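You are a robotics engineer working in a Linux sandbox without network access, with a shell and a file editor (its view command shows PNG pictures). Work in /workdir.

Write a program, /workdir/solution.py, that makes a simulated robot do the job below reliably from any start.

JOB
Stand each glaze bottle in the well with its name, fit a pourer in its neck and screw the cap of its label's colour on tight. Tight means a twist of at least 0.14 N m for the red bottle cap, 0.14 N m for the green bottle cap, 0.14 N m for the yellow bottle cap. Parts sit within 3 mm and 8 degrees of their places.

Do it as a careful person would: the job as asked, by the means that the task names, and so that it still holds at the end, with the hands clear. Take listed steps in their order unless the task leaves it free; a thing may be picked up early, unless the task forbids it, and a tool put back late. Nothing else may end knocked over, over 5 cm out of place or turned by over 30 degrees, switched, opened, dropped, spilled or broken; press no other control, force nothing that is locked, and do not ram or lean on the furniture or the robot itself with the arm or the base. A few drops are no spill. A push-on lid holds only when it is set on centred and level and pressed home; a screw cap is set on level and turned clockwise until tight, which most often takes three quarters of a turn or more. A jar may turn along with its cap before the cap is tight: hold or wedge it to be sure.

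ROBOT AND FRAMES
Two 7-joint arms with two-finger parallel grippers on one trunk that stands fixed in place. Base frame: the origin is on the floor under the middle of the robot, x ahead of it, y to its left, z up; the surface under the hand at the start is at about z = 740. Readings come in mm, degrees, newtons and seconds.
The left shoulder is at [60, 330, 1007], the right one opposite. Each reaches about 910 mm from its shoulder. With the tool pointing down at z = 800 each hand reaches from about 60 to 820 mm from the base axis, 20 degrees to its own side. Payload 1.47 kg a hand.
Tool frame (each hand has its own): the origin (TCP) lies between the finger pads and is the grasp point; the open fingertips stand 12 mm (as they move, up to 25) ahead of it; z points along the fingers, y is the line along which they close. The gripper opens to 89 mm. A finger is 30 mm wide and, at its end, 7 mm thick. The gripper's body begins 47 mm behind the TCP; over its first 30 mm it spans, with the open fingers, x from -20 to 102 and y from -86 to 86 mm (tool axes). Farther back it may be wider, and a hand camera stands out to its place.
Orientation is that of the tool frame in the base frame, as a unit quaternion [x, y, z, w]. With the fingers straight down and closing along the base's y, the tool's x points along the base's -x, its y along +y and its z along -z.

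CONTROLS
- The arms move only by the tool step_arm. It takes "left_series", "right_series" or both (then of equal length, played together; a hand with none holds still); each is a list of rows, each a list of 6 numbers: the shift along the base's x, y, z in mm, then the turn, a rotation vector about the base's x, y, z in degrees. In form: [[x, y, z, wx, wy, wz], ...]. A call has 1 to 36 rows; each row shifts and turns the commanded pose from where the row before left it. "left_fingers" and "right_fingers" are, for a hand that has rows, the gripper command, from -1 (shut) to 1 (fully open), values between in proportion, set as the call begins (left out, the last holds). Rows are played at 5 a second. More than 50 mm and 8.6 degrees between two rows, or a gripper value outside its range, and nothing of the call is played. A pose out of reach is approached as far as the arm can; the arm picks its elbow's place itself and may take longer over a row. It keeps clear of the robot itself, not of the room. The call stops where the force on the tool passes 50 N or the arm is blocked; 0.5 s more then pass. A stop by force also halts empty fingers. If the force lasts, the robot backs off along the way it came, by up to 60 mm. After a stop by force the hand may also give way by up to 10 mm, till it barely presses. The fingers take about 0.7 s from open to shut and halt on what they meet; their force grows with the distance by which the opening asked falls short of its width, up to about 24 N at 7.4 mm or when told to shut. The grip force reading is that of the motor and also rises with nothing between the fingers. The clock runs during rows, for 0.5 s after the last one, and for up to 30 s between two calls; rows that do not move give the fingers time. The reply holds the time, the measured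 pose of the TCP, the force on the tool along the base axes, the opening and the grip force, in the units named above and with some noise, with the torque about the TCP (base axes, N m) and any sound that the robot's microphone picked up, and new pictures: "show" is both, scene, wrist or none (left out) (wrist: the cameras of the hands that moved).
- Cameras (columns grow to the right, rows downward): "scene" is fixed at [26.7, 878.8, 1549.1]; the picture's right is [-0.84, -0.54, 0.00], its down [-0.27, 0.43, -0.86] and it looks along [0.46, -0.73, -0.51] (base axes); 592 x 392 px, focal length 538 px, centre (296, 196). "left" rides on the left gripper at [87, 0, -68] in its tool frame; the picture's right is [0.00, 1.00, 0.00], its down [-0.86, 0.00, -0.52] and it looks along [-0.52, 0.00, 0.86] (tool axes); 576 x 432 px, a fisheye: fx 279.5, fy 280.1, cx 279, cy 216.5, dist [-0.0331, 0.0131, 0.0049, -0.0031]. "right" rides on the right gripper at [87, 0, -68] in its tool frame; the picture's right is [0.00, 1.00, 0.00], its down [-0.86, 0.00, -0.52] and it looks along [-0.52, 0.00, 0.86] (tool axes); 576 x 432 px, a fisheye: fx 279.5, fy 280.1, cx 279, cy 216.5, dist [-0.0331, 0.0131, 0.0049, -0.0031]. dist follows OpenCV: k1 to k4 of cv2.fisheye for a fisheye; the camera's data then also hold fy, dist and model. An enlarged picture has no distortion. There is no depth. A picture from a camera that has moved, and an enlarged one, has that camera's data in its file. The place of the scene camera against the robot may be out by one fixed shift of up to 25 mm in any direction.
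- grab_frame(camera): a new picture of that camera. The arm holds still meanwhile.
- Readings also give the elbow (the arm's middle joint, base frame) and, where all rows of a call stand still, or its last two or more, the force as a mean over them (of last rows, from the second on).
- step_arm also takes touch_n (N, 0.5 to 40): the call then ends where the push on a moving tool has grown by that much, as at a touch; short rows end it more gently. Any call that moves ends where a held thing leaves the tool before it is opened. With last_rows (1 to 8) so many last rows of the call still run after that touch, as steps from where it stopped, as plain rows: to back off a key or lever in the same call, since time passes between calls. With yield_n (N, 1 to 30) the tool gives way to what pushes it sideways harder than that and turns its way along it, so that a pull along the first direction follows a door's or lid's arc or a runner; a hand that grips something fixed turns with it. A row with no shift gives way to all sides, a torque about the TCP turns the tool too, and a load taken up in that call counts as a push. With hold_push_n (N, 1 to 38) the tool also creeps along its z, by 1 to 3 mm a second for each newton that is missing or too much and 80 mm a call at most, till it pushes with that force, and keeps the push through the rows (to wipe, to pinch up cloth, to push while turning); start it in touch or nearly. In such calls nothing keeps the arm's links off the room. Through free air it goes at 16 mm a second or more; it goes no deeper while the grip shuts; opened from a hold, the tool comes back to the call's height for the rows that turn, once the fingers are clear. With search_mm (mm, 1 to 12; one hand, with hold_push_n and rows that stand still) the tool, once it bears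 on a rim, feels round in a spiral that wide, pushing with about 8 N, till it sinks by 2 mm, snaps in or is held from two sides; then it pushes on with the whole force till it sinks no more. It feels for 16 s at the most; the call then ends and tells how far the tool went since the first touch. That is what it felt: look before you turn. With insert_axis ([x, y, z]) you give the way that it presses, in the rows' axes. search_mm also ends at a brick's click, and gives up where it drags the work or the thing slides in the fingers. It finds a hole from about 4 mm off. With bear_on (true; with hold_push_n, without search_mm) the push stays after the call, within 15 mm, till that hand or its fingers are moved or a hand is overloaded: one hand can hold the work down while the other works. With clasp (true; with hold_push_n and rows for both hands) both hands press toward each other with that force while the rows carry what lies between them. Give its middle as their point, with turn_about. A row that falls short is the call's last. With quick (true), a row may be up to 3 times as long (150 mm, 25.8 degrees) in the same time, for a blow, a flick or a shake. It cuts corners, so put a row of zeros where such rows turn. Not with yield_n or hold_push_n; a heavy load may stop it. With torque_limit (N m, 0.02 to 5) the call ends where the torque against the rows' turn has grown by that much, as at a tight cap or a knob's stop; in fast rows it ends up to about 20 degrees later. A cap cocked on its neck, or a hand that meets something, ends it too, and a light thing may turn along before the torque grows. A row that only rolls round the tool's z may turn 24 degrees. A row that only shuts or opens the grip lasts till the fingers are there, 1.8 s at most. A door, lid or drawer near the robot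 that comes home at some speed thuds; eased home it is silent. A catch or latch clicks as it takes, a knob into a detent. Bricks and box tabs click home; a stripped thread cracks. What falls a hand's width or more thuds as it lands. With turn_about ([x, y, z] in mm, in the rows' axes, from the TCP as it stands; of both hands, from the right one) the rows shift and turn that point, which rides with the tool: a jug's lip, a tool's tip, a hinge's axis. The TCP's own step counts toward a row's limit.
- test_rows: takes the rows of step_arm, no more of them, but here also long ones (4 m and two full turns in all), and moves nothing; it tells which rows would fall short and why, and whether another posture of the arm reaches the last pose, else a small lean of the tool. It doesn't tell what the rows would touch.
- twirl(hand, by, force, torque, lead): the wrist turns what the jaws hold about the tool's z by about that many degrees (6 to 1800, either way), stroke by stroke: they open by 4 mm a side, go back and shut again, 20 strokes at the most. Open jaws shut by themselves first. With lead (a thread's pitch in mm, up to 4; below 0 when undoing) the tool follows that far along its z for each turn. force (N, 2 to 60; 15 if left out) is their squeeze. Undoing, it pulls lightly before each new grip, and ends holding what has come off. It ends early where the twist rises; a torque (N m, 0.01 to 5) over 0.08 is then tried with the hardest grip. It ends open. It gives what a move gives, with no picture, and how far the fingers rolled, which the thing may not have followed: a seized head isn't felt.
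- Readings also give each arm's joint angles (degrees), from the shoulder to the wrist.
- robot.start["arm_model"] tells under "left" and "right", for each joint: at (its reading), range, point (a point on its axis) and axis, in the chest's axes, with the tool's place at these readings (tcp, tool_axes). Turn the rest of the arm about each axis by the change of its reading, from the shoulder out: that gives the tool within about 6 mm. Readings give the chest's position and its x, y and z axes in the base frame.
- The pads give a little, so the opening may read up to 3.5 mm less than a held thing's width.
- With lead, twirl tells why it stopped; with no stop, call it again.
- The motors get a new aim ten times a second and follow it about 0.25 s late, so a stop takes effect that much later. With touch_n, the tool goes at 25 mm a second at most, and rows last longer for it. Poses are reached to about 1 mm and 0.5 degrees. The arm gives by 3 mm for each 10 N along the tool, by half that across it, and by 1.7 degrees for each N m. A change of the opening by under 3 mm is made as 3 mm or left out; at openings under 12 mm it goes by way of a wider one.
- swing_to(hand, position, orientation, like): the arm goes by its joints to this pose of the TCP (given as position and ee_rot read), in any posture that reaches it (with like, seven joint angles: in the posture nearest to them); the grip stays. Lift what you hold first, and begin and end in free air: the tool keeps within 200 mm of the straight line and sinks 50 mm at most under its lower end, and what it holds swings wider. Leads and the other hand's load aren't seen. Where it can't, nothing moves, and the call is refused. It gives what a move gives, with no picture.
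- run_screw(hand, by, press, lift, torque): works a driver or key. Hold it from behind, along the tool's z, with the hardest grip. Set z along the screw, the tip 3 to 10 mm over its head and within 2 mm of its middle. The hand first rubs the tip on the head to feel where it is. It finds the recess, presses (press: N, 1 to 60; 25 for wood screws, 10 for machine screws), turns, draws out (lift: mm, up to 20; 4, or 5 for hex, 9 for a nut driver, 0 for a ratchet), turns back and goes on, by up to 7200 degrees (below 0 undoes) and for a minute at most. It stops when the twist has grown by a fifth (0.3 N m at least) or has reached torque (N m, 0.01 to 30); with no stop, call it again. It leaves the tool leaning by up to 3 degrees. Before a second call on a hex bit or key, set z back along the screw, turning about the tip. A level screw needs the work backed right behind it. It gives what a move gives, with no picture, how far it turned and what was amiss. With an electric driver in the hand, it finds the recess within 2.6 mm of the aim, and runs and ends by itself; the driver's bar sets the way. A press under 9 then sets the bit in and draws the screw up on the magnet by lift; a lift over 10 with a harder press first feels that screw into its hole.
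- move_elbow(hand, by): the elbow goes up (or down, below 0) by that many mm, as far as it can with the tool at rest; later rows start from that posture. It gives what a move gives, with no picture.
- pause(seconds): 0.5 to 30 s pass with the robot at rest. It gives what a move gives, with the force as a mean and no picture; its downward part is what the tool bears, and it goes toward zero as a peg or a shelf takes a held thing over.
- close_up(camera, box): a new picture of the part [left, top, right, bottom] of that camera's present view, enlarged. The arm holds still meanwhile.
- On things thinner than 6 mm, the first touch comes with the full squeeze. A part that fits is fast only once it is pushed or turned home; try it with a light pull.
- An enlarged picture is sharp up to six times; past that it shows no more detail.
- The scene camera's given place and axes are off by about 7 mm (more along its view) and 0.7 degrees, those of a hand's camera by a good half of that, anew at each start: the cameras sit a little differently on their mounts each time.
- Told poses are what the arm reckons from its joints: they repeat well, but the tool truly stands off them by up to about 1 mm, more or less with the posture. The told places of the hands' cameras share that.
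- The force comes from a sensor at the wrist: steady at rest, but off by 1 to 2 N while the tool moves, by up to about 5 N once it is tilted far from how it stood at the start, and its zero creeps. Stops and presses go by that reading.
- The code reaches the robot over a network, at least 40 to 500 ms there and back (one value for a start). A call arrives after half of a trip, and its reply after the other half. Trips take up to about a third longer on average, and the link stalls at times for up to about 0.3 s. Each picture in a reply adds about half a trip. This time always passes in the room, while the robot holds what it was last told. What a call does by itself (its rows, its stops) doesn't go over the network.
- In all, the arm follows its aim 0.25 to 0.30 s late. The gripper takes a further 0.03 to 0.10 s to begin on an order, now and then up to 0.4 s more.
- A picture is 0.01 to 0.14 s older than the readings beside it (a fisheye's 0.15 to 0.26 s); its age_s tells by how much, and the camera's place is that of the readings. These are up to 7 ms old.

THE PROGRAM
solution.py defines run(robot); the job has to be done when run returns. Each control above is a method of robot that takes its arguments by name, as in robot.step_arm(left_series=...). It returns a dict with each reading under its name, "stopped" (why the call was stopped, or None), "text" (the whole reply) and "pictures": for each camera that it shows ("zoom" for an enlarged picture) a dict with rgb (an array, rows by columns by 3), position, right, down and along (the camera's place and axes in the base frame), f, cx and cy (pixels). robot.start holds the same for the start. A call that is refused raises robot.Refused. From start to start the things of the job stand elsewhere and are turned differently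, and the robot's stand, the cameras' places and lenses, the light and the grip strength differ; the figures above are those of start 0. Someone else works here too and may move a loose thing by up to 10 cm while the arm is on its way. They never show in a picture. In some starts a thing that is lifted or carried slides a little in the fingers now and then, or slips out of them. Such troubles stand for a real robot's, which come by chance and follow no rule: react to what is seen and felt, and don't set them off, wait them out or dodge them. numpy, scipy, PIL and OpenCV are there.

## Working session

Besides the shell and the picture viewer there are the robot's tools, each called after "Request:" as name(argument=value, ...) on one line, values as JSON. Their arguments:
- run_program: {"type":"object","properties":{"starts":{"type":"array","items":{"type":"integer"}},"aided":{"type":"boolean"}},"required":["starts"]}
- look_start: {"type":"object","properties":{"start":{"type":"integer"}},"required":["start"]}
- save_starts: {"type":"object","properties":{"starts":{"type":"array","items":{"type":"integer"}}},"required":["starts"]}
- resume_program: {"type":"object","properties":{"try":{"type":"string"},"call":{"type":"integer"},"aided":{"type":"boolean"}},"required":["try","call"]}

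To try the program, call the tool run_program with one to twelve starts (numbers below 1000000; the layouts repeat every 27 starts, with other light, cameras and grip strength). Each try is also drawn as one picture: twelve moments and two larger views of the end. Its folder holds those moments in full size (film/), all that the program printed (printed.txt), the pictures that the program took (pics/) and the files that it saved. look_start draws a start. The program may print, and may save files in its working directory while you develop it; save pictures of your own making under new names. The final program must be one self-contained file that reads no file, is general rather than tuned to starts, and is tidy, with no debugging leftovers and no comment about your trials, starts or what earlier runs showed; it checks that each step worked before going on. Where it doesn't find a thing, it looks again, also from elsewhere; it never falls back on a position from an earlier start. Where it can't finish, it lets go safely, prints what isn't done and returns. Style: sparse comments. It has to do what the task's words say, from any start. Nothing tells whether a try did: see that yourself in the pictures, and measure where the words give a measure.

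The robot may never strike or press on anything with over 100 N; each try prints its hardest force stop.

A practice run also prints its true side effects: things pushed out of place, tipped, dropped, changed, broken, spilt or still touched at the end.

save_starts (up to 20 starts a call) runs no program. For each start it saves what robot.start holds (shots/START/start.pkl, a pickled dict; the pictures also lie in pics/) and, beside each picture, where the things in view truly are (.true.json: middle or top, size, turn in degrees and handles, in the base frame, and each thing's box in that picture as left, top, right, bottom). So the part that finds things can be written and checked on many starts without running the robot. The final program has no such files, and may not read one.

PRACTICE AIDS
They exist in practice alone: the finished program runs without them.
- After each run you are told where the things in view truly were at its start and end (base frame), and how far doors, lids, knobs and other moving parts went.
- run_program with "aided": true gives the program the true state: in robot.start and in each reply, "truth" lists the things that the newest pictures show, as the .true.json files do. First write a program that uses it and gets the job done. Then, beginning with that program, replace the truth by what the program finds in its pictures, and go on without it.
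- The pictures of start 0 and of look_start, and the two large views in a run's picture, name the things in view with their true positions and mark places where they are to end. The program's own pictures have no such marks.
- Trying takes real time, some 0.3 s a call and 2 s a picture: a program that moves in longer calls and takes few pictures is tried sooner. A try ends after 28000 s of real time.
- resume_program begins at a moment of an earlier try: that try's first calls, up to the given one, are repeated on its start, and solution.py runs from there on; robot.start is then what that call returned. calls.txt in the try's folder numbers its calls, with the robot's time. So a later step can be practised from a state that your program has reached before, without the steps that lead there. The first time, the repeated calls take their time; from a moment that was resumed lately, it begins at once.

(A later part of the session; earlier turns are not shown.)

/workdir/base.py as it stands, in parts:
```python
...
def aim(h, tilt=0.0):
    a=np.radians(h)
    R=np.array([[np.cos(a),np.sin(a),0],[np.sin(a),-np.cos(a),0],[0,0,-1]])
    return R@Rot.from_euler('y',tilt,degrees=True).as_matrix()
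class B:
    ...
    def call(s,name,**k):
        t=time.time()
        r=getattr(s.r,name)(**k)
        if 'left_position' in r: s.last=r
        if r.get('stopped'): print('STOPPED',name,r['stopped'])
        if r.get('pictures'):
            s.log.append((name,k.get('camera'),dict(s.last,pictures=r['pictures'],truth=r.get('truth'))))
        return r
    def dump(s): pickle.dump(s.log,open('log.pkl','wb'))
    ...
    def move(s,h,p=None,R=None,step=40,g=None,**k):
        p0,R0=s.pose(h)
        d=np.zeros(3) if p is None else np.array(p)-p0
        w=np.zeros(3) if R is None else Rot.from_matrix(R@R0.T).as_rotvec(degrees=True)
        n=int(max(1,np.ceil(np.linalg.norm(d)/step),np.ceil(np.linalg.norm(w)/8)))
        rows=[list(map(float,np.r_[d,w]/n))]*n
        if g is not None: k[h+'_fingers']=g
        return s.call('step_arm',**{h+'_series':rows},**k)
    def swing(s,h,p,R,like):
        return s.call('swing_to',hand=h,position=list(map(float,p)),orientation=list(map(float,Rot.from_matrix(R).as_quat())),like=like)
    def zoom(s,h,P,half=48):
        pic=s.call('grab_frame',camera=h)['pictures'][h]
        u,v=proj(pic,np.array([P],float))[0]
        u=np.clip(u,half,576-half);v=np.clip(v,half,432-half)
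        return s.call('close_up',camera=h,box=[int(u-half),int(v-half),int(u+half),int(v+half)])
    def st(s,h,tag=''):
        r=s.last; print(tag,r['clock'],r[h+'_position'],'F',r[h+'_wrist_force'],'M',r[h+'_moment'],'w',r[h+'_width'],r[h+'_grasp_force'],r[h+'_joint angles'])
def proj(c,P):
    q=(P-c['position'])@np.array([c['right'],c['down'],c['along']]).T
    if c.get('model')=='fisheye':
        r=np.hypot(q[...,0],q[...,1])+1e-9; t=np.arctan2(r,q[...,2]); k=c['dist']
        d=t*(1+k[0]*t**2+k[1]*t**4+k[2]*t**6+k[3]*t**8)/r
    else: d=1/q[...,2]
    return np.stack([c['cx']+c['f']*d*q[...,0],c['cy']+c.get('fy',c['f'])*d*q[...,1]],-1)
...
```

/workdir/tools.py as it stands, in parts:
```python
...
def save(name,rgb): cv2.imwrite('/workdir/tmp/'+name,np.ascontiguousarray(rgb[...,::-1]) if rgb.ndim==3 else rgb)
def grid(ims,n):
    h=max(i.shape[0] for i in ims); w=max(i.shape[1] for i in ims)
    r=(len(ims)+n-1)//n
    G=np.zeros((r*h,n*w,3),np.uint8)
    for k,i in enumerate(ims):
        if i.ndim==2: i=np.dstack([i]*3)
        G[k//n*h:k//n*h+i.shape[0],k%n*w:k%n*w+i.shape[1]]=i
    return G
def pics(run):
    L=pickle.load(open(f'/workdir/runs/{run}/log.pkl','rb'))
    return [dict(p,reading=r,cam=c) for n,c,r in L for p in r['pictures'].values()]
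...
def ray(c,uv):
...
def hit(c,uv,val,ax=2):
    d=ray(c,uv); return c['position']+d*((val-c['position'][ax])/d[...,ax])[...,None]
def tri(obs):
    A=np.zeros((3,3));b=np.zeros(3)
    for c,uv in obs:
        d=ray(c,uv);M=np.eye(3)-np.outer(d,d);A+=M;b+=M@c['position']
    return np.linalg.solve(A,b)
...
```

View /workdir/tmp/a.png

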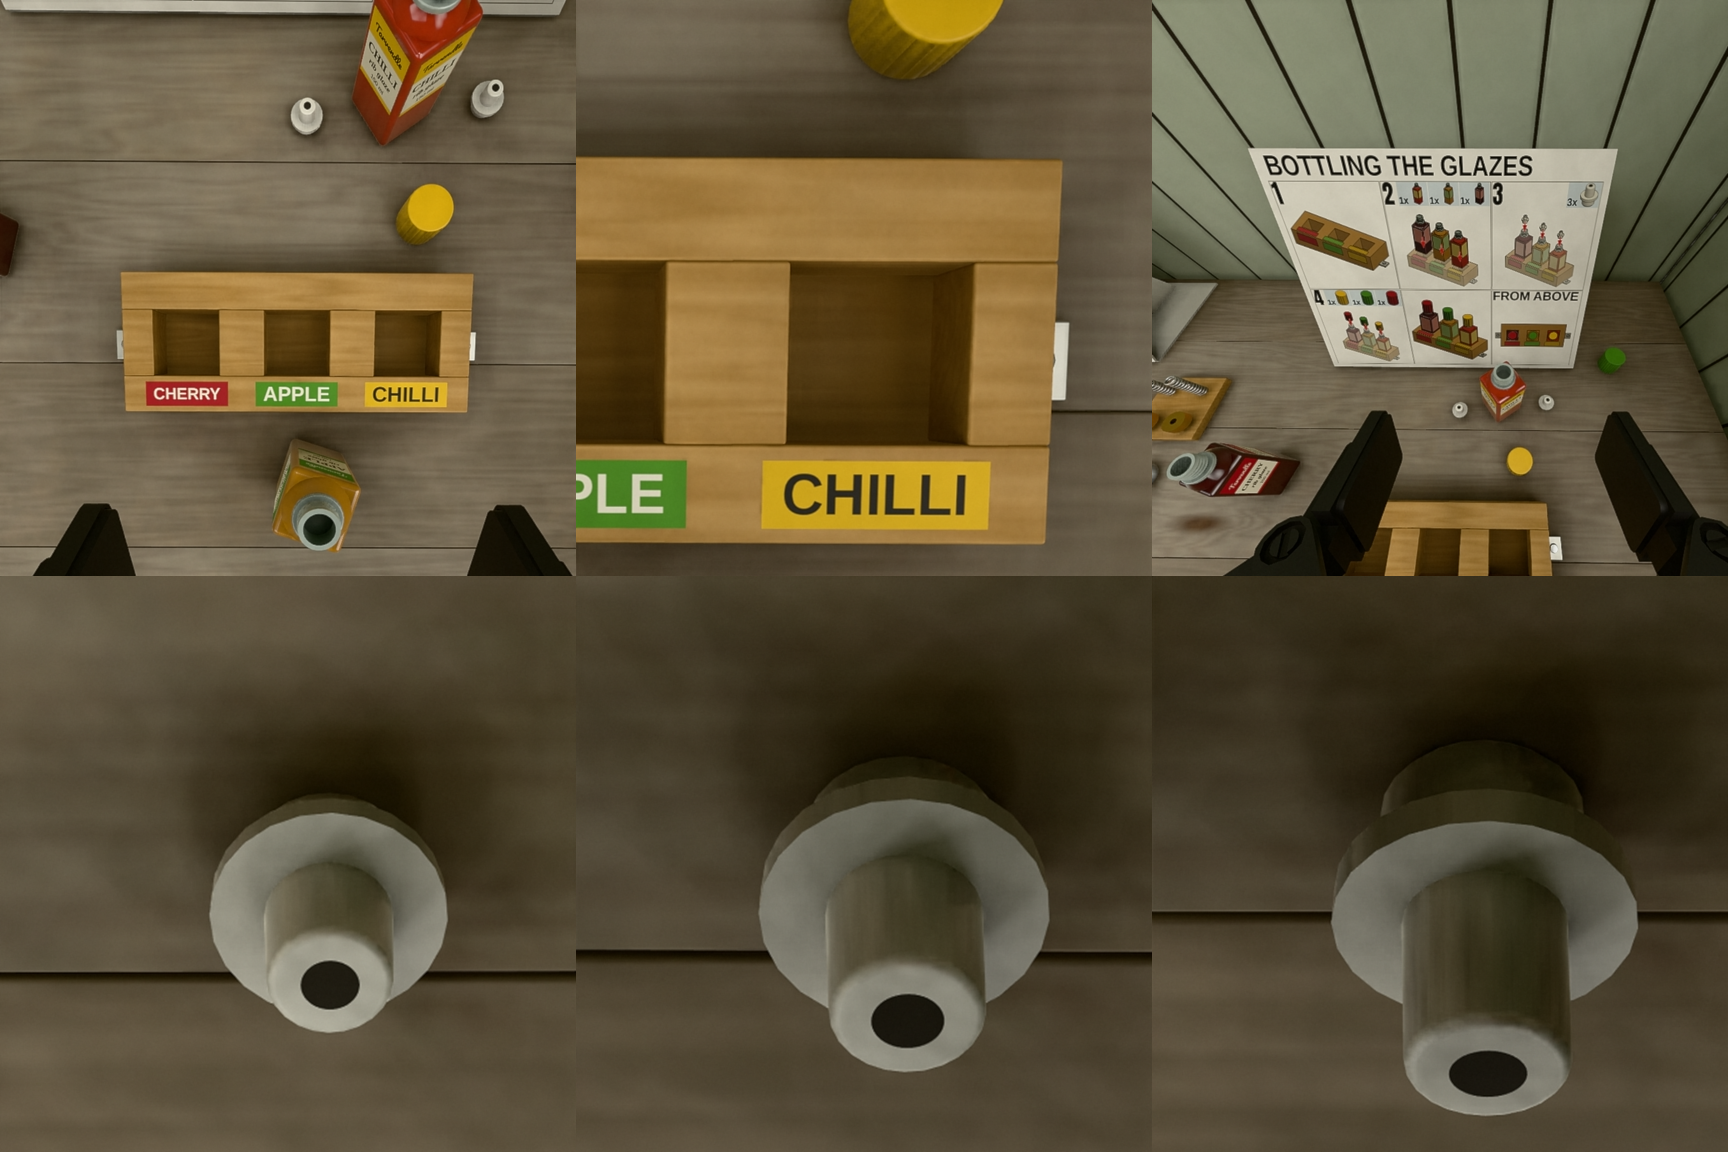

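View /workdir/tmp/b.png

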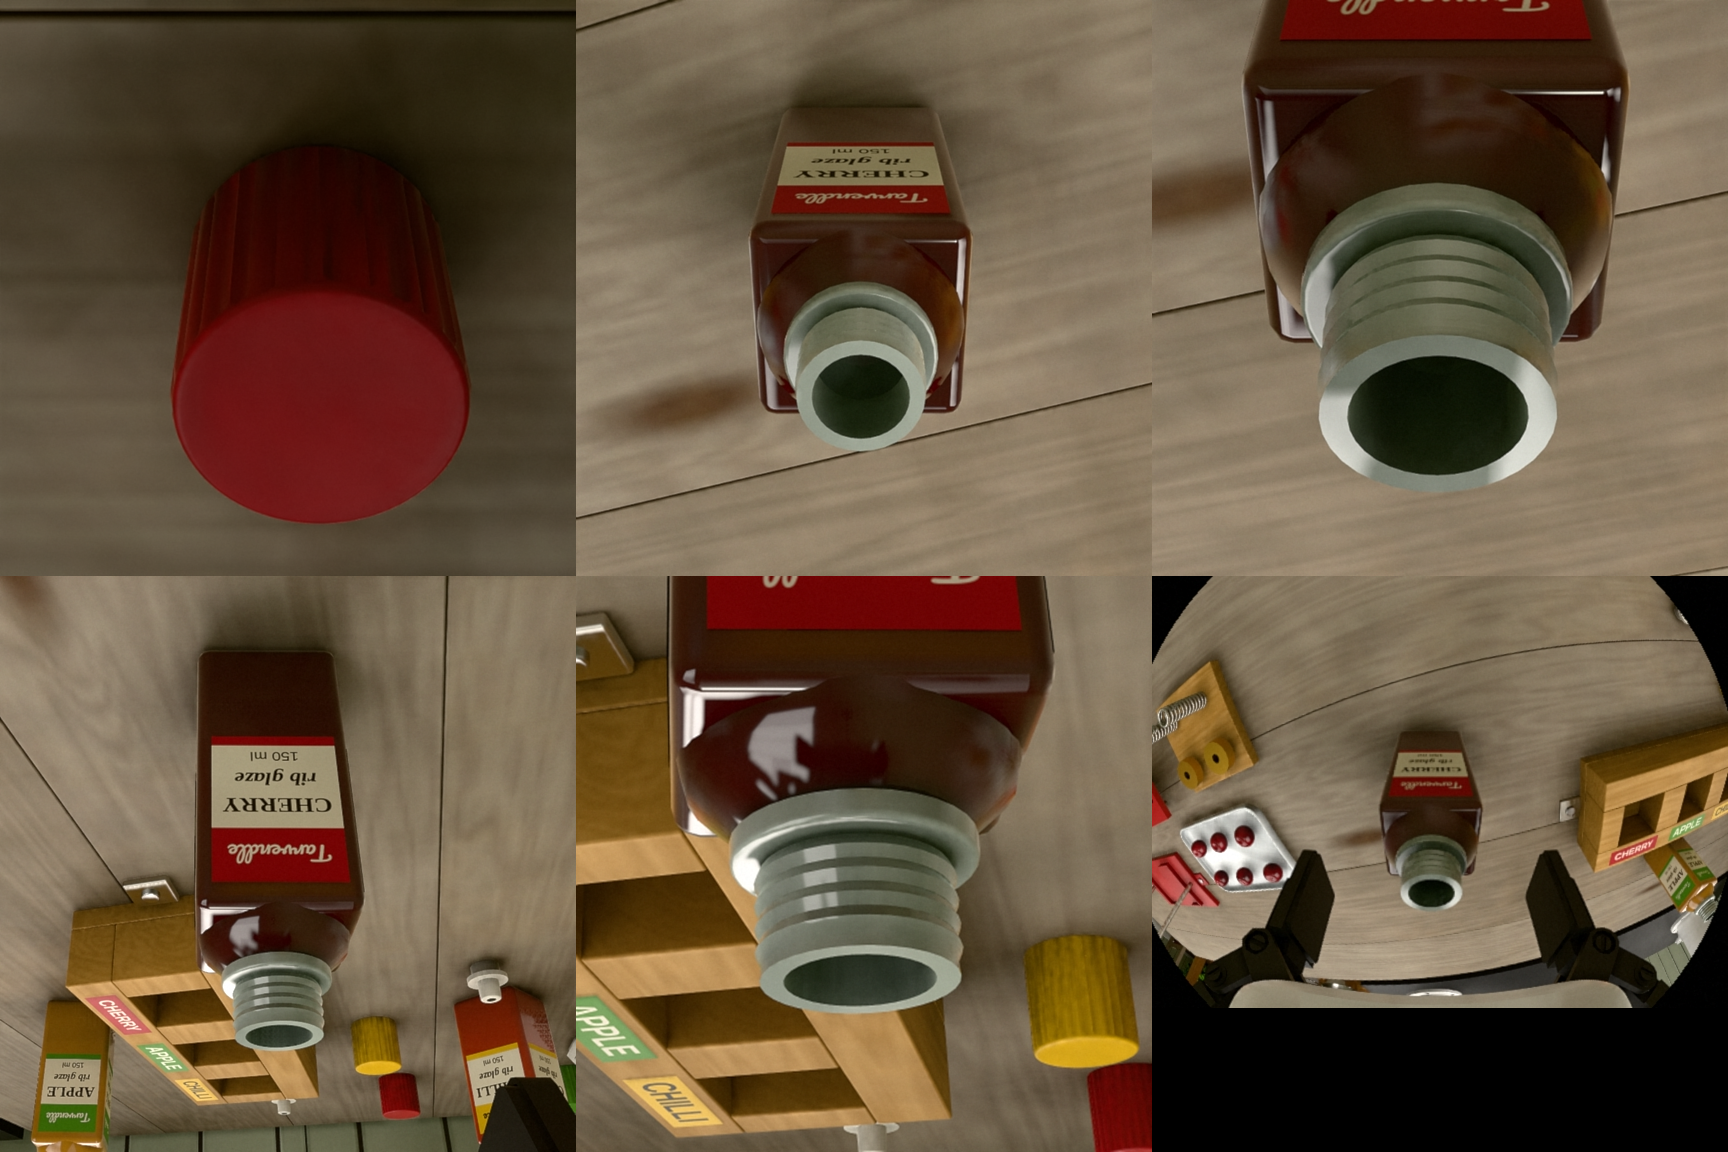

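```bash
cd /workdir; python3 -c "
from tools import *
np.set_printoptions(precision=1,suppress=True)
P=pics('006_start0'); Z=[p for p in P if p.get('model')!='fisheye']
print('rack corner',tri([(Z[1],(1062-576,160)),(Z[2],(1548-1152,504))]), tri([(Z[0],(473,274)),(Z[2],(1548-1152,504))]))
for z in (780,785,790):
  print(z,hit(Z[0],[[121,272],[473,274],[467,412],[126,411],[153,310],[219,310],[220,376],[155,376],[264,310],[330,310],[375,310],[440,311],[146,382],[228,406],[256,382],[337,406],[365,383],[447,407]],z)[:,:2].round(1).tolist())
  print(hit(Z[1],np.array([[790,262],[975,263],[966,445],[785,443],[763,461],[990,462],[988,530],[761,528],[1062,160],[1045,544]])-[576,0],z)[:,:2].round(1).tolist())
print('dot',tri([(Z[3],(330,985-576)),(Z[4],(908-576,1021-576)),(Z[5],(1488-1152,1074-576))]))
print('leaflet',hit(Z[2],[[1333-1152,367],[1574-1152,368]],742),hit(Z[2],[[1249-1152,149],[1617-1152,150]],1005))
def prof(c,C,pts):
    # points on the near side of a body of revolution: list of (uv, radius)
    for n,uv,r in pts:
        d=ray(c,uv); e=(c['position']-C)[:2]; e/=np.linalg.norm(e)
        t=(r-(c['position']-C)[:2]@e)/(d[:2]@e); print(n,(c['position']+t*d-C).round(1))
def wid(c,C,n,a,b,z): print(n,np.linalg.norm(hit(c,a,C[2]+z)-hit(c,b,C[2]+z)).round(1))
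c=Z[5]; C=hit(c,(1488-1152,1074-576),764); o=np.array([1152,576])
wid(c,C,'dot',(1449,1074)-o,(1527,1074)-o,0);wid(c,C,'spout',(1403,1065)-o,(1571,1065)-o,-1);wid(c,C,'flange',(1332,920)-o,(1638,920)-o,-13);wid(c,C,'plug',(1383,805)-o,(1584,805)-o,-24)
prof(c,C,[('flange top',(1485,821)-o,12),('flange bot',(1485,789)-o,12),('spout foot',(1485,868)-o,6),('plug foot',(1485,740)-o,8.5)])
c=Z[8];o=np.array([1152,0]);C=hit(c,(1438,415)-o,868);print(C,tri([(c,(1438,415)-o),(Z[7],(861-576,396))]))
wid(c,C,'bore',(1348,415)-o,(1528,415)-o,0);wid(c,C,'neck',(1319,415)-o,(1557,415)-o,0);wid(c,C,'collar',(1304,300)-o,(1573,300)-o,-17);wid(c,C,'body',(1243,85)-o,(1629,85)-o,-32)
prof(c,C,[('collar top',(1438,205)-o,15),('collar bot',(1438,183)-o,15),('shoulder',(1438,78)-o,22.5),('label top',(1438,40)-o,23)])
c=Z[9];o=np.array([0,576]);C=hit(c,(279,1036)-o,868);print(C); C=tri([(c,(279,1036)-o),(Z[7],(861-576,396))]);print(C)
prof(c,C,[('collar top',(277,962)-o,15),('collar bot',(277,952)-o,15),('shoulder',(275,900)-o,22.5),('label top',(275,882)-o,23),('band',(275,828)-o,23),('cream',(275,745)-o,23),('label bot',(275,737)-o,23),('foot',(275,651)-o,23)])
wid(c,C,'label',(212,882)-o,(348,882)-o,-38)
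"
```

```text
rack corner [ 568.  -195.2  790. ] [ 567.9 -195.4  789.3]
780 [[571.6, 60.1], [570.7, -198.7], [468.2, -199.0], [468.8, 60.7], [544.2, 37.6], [544.3, -11.3], [495.4, -11.2], [495.4, 37.8], [544.4, -44.6], [544.5, -93.6], [544.5, -127.0], [543.9, -175.4], [490.8, 44.7], [472.7, -16.9], [490.9, -38.3], [472.7, -99.7], [490.3, -120.7], [472.1, -183.5]]
[[544.2, -127.0], [544.0, -176.7], [495.3, -176.1], [495.8, -126.7], [490.8, -120.8], [490.6, -182.9], [472.0, -183.1], [472.4, -120.6], [571.0, -198.7], [468.1, -198.9]]
785 [[570.6, 58.2], [569.8, -196.6], [468.9, -196.8], [469.4, 58.7], [543.7, 36.0], [543.8, -12.1], [495.7, -12.0], [495.6, 36.2], [543.8, -45.0], [543.9, -93.2], [544.0, -126.1], [543.4, -173.7], [491.1, 43.0], [473.2, -17.6], [491.2, -38.7], [473.3, -99.2], [490.6, -119.8], [472.6, -181.7]]
[[543.7, -126.0], [543.5, -174.9], [495.5, -174.4], [496.0, -125.8], [491.1, -120.0], [490.9, -181.0], [472.5, -181.2], [473.0, -119.8], [570.0, -196.6], [468.7, -196.8]]
790 [[569.7, 56.2], [568.8, -194.5], [469.5, -194.7], [470.0, 56.7], [543.2, 34.4], [543.2, -13.0], [495.9, -12.9], [495.8, 34.5], [543.3, -45.3], [543.4, -92.7], [543.4, -125.1], [542.8, -171.9], [491.4, 41.3], [473.8, -18.4], [491.5, -39.1], [473.9, -98.6], [490.9, -118.9], [473.2, -179.8]]
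[[543.1, -125.1], [543.0, -173.2], [495.7, -172.6], [496.2, -124.8], [491.4, -119.1], [491.3, -179.2], [473.1, -179.4], [473.6, -118.9], [569.1, -194.5], [469.4, -194.7]]
dot [ 523.  -326.2  770.1]
leaflet [[ 770.   157.4  742. ]
 [ 770.2 -271.4  742. ]] [[ 920.5  150.3 1005. ]
 [ 918.3 -267.8 1005. ]]
dot 6.2
spout 13.4
flange 26.4
plug 18.6
flange top [ 12.    0.1 -14.6]
flange bot [ 12.   -0.  -17.9]
spout foot [  6.    0.  -14.6]
plug foot [  8.5  -0.2 -26.6]
[602.7 186.5 868. ] [604.8 185.7 869.6]
bore 18.7
neck 24.7
collar 31.9
body 46.6
collar top [ 14.4  -4.2 -15.5]
collar bot [ 14.4  -4.2 -19.2]
shoulder [ 21.6  -6.3 -29.2]
label top [ 22.1  -6.5 -36.8]
[604.6 176.8 868. ]
[605.9 185.2 871.1]
collar top [  3.1  14.7 -15. ]
collar bot [  3.2  14.7 -17.9]
shoulder [  4.6  22.  -29.5]
label top [  5.   22.5 -34.7]
band [  5.8  22.3 -52.4]
cream [  7.2  22.1 -82.8]
label bot [  7.3  22.1 -86. ]
foot [   9.    21.8 -123.4]
label 37.3
```

```bash
cd /workdir; cat base.py > solution.py; cat >> solution.py <<'E'
def run(robot):
    b=B(robot)
    try: go(b)
    finally: b.dump()
def go(b):
    h='right'
    r=b.swing('left',[450,330,1100],aim(0),[0,-10,0,110,0,80,0])
    r=b.call('move_elbow',hand=h,by=80)
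    b.swing(h,[450,-200,1060],aim(0),[20,-10,0,110,0,80,20]); b.st(h,'swing')
    b.swing('left',[450,150,1160],aim(90,-59),[0,-10,0,110,40,80,60]); b.st('left')
    b.zoom('left',[450,-200,1150],110)
    b.move(h,None,aim(90))
    b.zoom('left',[450,-200,1150],110)
    for w in (60,42,24):
        b.move(h,g=w/44.5-1); b.st(h)
        b.zoom('left',[450,-200,1100],70)
    b.swing('left',[450,330,1100],aim(0),[0,-10,0,110,0,80,0])
    C=np.array([520,-70,790.])
    for h,az in (('right',30),('left',-40)):
        for dh,t,d in [(0,31,300),(90,10,260),(150,0,200),(0,0,200),(-90,10,260),(-150,0,200),(0,-10,260)]:
            R=aim(az+dh,t); al=R@[-.40,0,.92]; p=C-d*al-R@[87,0,-68]
            b.swing(h,p,R,[30,0,0,110,0,70,-dh if h=='right' else dh]); b.st(h)
            b.zoom(h,C,140)
        b.swing(h,[400,330 if h=='left' else -300,1100],aim(0),[0,-10,0,110,0,80,0])
E
```

```text
(no output)
```

Request:
run_program(starts=[0], aided=true)

```text
start 0: the program crashed; ended at 56 s after 60 calls; force stops 0; side effects: none; picture: runs/007_start0/film.png
truly, at the start (base frame, mm): cherry glaze bottle middle [606.0, 185.0, 804.0], turned -16.0 degrees; white pourer middle [699.0, -72.0, 752.0], turned -61.0 degrees; apple glaze bottle middle [419.0, -77.0, 804.0], turned 162.0 degrees; white pourer middle [712.0, -209.0, 752.0], turned -163.0 degrees; chilli glaze bottle middle [712.0, -137.0, 804.0], turned -55.0 degrees; white pourer middle [525.0, -323.0, 752.0], turned 59.0 degrees; red bottle cap middle [636.0, -312.0, 757.0], turned -153.0 degrees; green bottle cap middle [785.0, -327.0, 757.0], turned 59.0 degrees; yellow bottle cap middle [624.0, -162.0, 757.0], turned 22.0 degrees
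truly, at the end (base frame, mm): cherry glaze bottle middle [606.0, 185.0, 804.0], turned -16.0 degrees; white pourer middle [699.0, -72.0, 752.0], turned -61.0 degrees; apple glaze bottle middle [419.0, -77.0, 804.0], turned 162.0 degrees; white pourer middle [712.0, -209.0, 752.0], turned -163.0 degrees; chilli glaze bottle middle [712.0, -137.0, 804.0], turned -55.0 degrees; white pourer middle [525.0, -323.0, 752.0], turned 59.0 degrees; red bottle cap middle [636.0, -312.0, 757.0], turned -153.0 degrees; green bottle cap middle [785.0, -327.0, 757.0], turned 59.0 degrees; yellow bottle cap middle [624.0, -162.0, 757.0], turned 22.0 degrees; bottling leaflet middle [872.0, -53.0, 873.0], turned -90.0 degrees
[20.9, 12.4, 3.5, 102.8, 10.0, 66.3, -99.8]
 26.2 [527.0, -69.8, 905.5] F [0.1, 0.0, 0.1] M [0.0, 0.01, 0.01] w 24.0 0.1 [19.8, 15.8, 10.1, 107.6, -3.0, 56.8, -148.9]
 30.1 [513.7, -73.4, 906.0] F [0.0, -0.2, 0.2] M [0.04, -0.01, 0.01] w 24.0 0.0 [17.9, 13.5, 12.4, 110.9, -3.4, 56.0, 1.9]
 33.0 [513.7, -58.5, 961.5] F [0.3, 0.3, 0.5] M [-0.05, 0.06, -0.02] w 24.0 0.1 [31.0, 12.0, 4.3, 103.3, -11.9, 66.0, 100.2]
 34.9 [524.2, -64.1, 906.0] F [0.7, 0.3, 0.0] M [-0.04, 0.08, 0.0] w 24.0 0.2 [37.5, 15.8, -8.4, 107.4, 2.9, 57.0, 147.9]
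 38.7 [560.3, -46.6, 955.2] F [-0.2, -0.1, -0.2] M [0.02, -0.03, 0.0] w 24.0 0.0 [27.4, 30.3, 3.0, 76.0, -1.3, 83.8, 0.3]
 42.7 [459.8, -19.4, 985.0] F [-0.4, 0.1, 0.2] M [-0.01, -0.07, 0.05] w 88.8 0.1 [48.4, -6.3, -7.2, 133.4, -3.5, 22.3, 4.0]
 45.4 [511.8, -79.7, 961.7] F [-0.1, -0.4, 0.1] M [0.04, -0.02, 0.0] w 88.8 0.1 [58.0, 29.9, -16.7, 78.8, -1.6, 73.2, 93.9]
 47.3 [522.6, -76.3, 906.2] F [-0.1, -0.4, 0.2] M [0.05, -0.01, 0.0] w 88.8 0.1 [58.4, 33.3, -22.8, 83.7, 13.6, 65.8, 143.5]
 51.1 [513.9, -65.8, 906.1] F [-0.1, -0.2, 0.0] M [0.04, 0.0, 0.0] w 88.8 0.1 [42.7, 28.6, -2.1, 88.4, 1.0, 63.1, 0.5]
 53.8 [528.3, -60.2, 960.9] F [-0.1, -0.2, 0.0] M [0.03, 0.0, 0.0] w 88.8 0.0 [24.1, 29.2, 16.2, 80.0, 2.5, 72.0, -92.3]
 55.8 [526.4, -71.4, 905.8] F [0.4, -0.2, 0.1] M [0.04, 0.05, 0.01] w 88.8 0.1 [34.0, 31.5, 8.8, 84.2, -5.0, 64.7, -146.5]
Traceback (most recent call last):
  File "solution.py", line 53, in run
    try: go(b)
         ~~^^^
  File "solution.py", line 72, in go
    b.swing(h,p,R,[30,0,0,110,0,70,-dh if h=='right' else dh]); b.st(h)
    ~~~~~~~^^^^^^^^^^^^^^^^^^^^^^^^^^^^^^^^^^^^^^^^^^^^^^^^^^^
  File "solution.py", line 29, in swing
    return s.call('swing_to',hand=h,position=list(map(float,p)),orientation=list(map(float,Rot.from_matrix(R).as_quat())),like=like)
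           ~~~~~~^^^^^^^^^^^^^^^^^^^^^^^^^^^^^^^^^^^^^^^^^^^^^^^^^^^^^^^^^^^^^^^^^^^^^^^^^^^^^^^^^^^^^^^^^^^^^^^^^^^^^^^^^^^^^^^^^^^
  File "solution.py", line 12, in call
    r=getattr(s.r,name)(**k)
Refused: it found no way there; nothing moved
```

```bash
cd /workdir; cat > t1.py <<'E'
from tools import *
from scipy.spatial.transform import Rotation as Rot
P=pics('007_start0'); Z=[p for p in P if p.get('model')!='fisheye']
out=[]
for i,c in enumerate(Z[:5]):
    r=c['reading']; R=Rot.from_quat(r['right_ee_rot']).as_matrix(); p=np.array(r['right_position'])
    s=.5 if i<2 else .4; z0=-230 if i<2 else -90
    A,Zz=np.meshgrid(np.arange(-120,120,s),np.arange(z0,40,s))
    Q=np.dstack([A,0*A,Zz]) if i==0 else np.dstack([0*A,A,Zz])
    uv=proj(c,Q@R.T+p).astype(np.float32); im=cv2.remap(c['rgb'],uv[...,0],uv[...,1],cv2.INTER_LINEAR)
    im=(255*(im/255.)**.6).astype(np.uint8)
    for a in range(-100,120,20):
        u=int((a+120)/s); im[::4,u]=(255,0,0); cv2.putText(im,str(a),(u-10,10),0,.35,(255,255,0))
    for z in range(z0+10,40,20):
        v=int((z-z0)/s); im[v,::4]=(255,0,0); cv2.putText(im,str(z),(0,v),0,.35,(255,255,0))
    out.append(im); print(r['right_width'])
save('a.png',grid(out,3))
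E
python3 t1.py
```

```text
88.8
88.8
60.0
42.0
24.0
```

View /workdir/tmp/a.png

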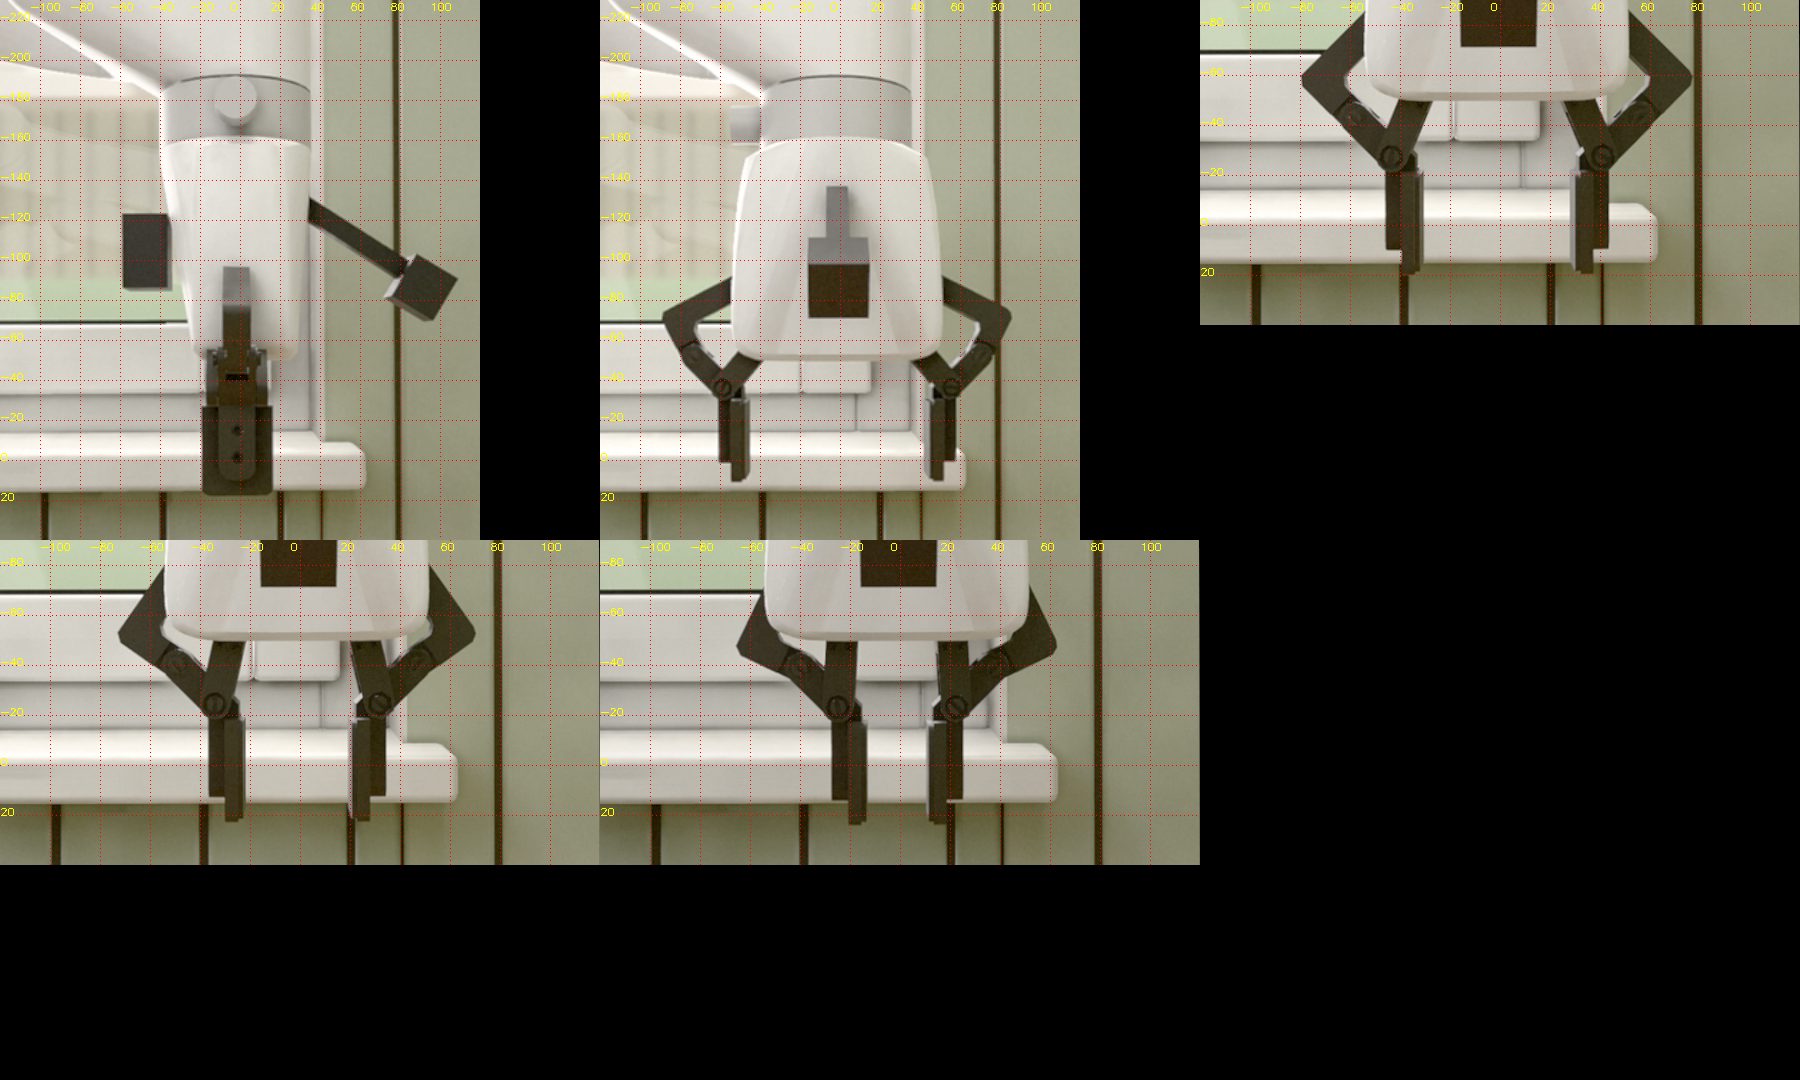

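```bash
cd /workdir; cat > t2.py <<'E'
from tools import *
from scipy.spatial.transform import Rotation as Rot
np.set_printoptions(precision=2,suppress=True,linewidth=150)
P=pics('007_start0'); Z=[p for p in P if p.get('model')!='fisheye'][5:]
M=Rot.from_matrix(np.c_[[0,1,0],[-.856,0,-.517],[-.517,0,.856]]).as_matrix()
for c in P[10:]:
    r=c['reading'];h=c['cam']; R=Rot.from_quat(r[h+'_ee_rot']).as_matrix(); p=np.array(r[h+'_position'])
    Rc=np.c_[c['right'],c['down'],c['along']]
    print(h,c.get('model'),R.T@(c['position']-p),Rot.from_matrix(R.T@Rc@M.T).as_rotvec(degrees=True),c['f'],c['cx'],c['cy'],c['age_s'],r['clock'])
save('a.png',grid([cv2.resize(c['rgb'],(360,360),interpolation=cv2.INTER_AREA) for c in Z],5))
E
python3 t2.py
```

```text
right fisheye [ 86.26   0.5  -68.61] [-0.07  0.01 -0.02] 279.5 279.0 216.5 0.217 22.0
right None [ 86.25   0.41 -68.5 ] [-0.08  0.01 -0.06] 430.8 290.5 382.1 0.207 22.0
right fisheye [ 86.14  -0.99 -68.56] [0.03 0.13 0.02] 279.5 279.0 216.5 0.238 24.4
right None [ 86.42  -1.42 -68.71] [ 0.02  0.14 -0.02] 431.7 287.8 379.7 0.208 24.4
right fisheye [ 86.64  -0.75 -68.53] [-0.   -0.01  0.13] 279.5 279.0 216.5 0.219 26.2
right None [ 86.54  -0.75 -68.53] [-0.01 -0.01  0.17] 431.7 287.8 379.7 0.232 26.2
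right fisheye [ 85.84   0.74 -68.7 ] [ 0.05 -0.01  0.01] 279.5 279.0 216.5 0.224 30.1
right None [ 85.89   0.66 -68.7 ] [ 0.05 -0.01 -0.01] 430.8 290.5 382.1 0.214 30.1
right fisheye [ 87.4    0.78 -68.85] [ 0.06 -0.03  0.09] 279.5 279.0 216.5 0.219 33.0
right None [ 87.43   0.7  -68.74] [ 0.04 -0.04  0.08] 433.0 287.8 377.5 0.232 33.0
right fisheye [ 87.55  -0.27 -68.09] [-0.09  0.1   0.01] 279.5 279.0 216.5 0.233 34.9
right None [ 87.6   -0.19 -67.99] [-0.09  0.11 -0.03] 433.0 287.8 377.5 0.213 34.9
right fisheye [ 85.7    0.98 -68.49] [-0.02  0.01  0.01] 279.5 279.0 216.5 0.211 38.7
right None [ 85.66   0.84 -68.48] [-0.    0.    0.01] 430.8 290.5 382.1 0.224 38.7
left fisheye [ 86.08  -0.27 -67.72] [-0.1   0.04  0.07] 279.5 279.0 216.5 0.193 42.7
left None [ 85.99   0.11 -68.47] [-0.1   0.38 -0.02] 430.8 287.8 381.9 0.206 42.7
left fisheye [ 86.68  -0.21 -67.16] [ 0.04 -0.04  0.12] 279.5 279.0 216.5 0.207 45.4
left None [ 86.66  -0.21 -67.06] [ 0.04 -0.04  0.15] 431.9 285.3 380.0 0.197 45.4
left fisheye [ 87.1    0.43 -67.7 ] [0.   0.11 0.13] 279.5 279.0 216.5 0.211 47.3
left None [ 87.1    0.43 -67.7 ] [0.   0.11 0.16] 432.8 290.4 377.5 0.191 47.3
left fisheye [ 86.3   -0.92 -67.72] [0.   0.06 0.07] 279.5 279.0 216.5 0.22 51.1
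left None [ 86.54  -1.25 -67.82] [0.01 0.06 0.03] 430.8 287.8 381.9 0.2 51.1
left fisheye [ 85.78   0.13 -67.83] [-0.08  0.04  0.02] 279.5 279.0 216.5 0.194 53.8
left None [ 85.65   0.12 -67.85] [-0.08  0.04 -0.01] 432.8 290.4 377.5 0.218 53.8
left fisheye [ 86.6    0.93 -67.8 ] [-0.01  0.01  0.13] 279.5 279.0 216.5 0.219 55.8
left None [ 86.52   1.05 -68.  ] [ 0.01 -0.02  0.11] 432.8 290.4 377.5 0.222 55.8
```

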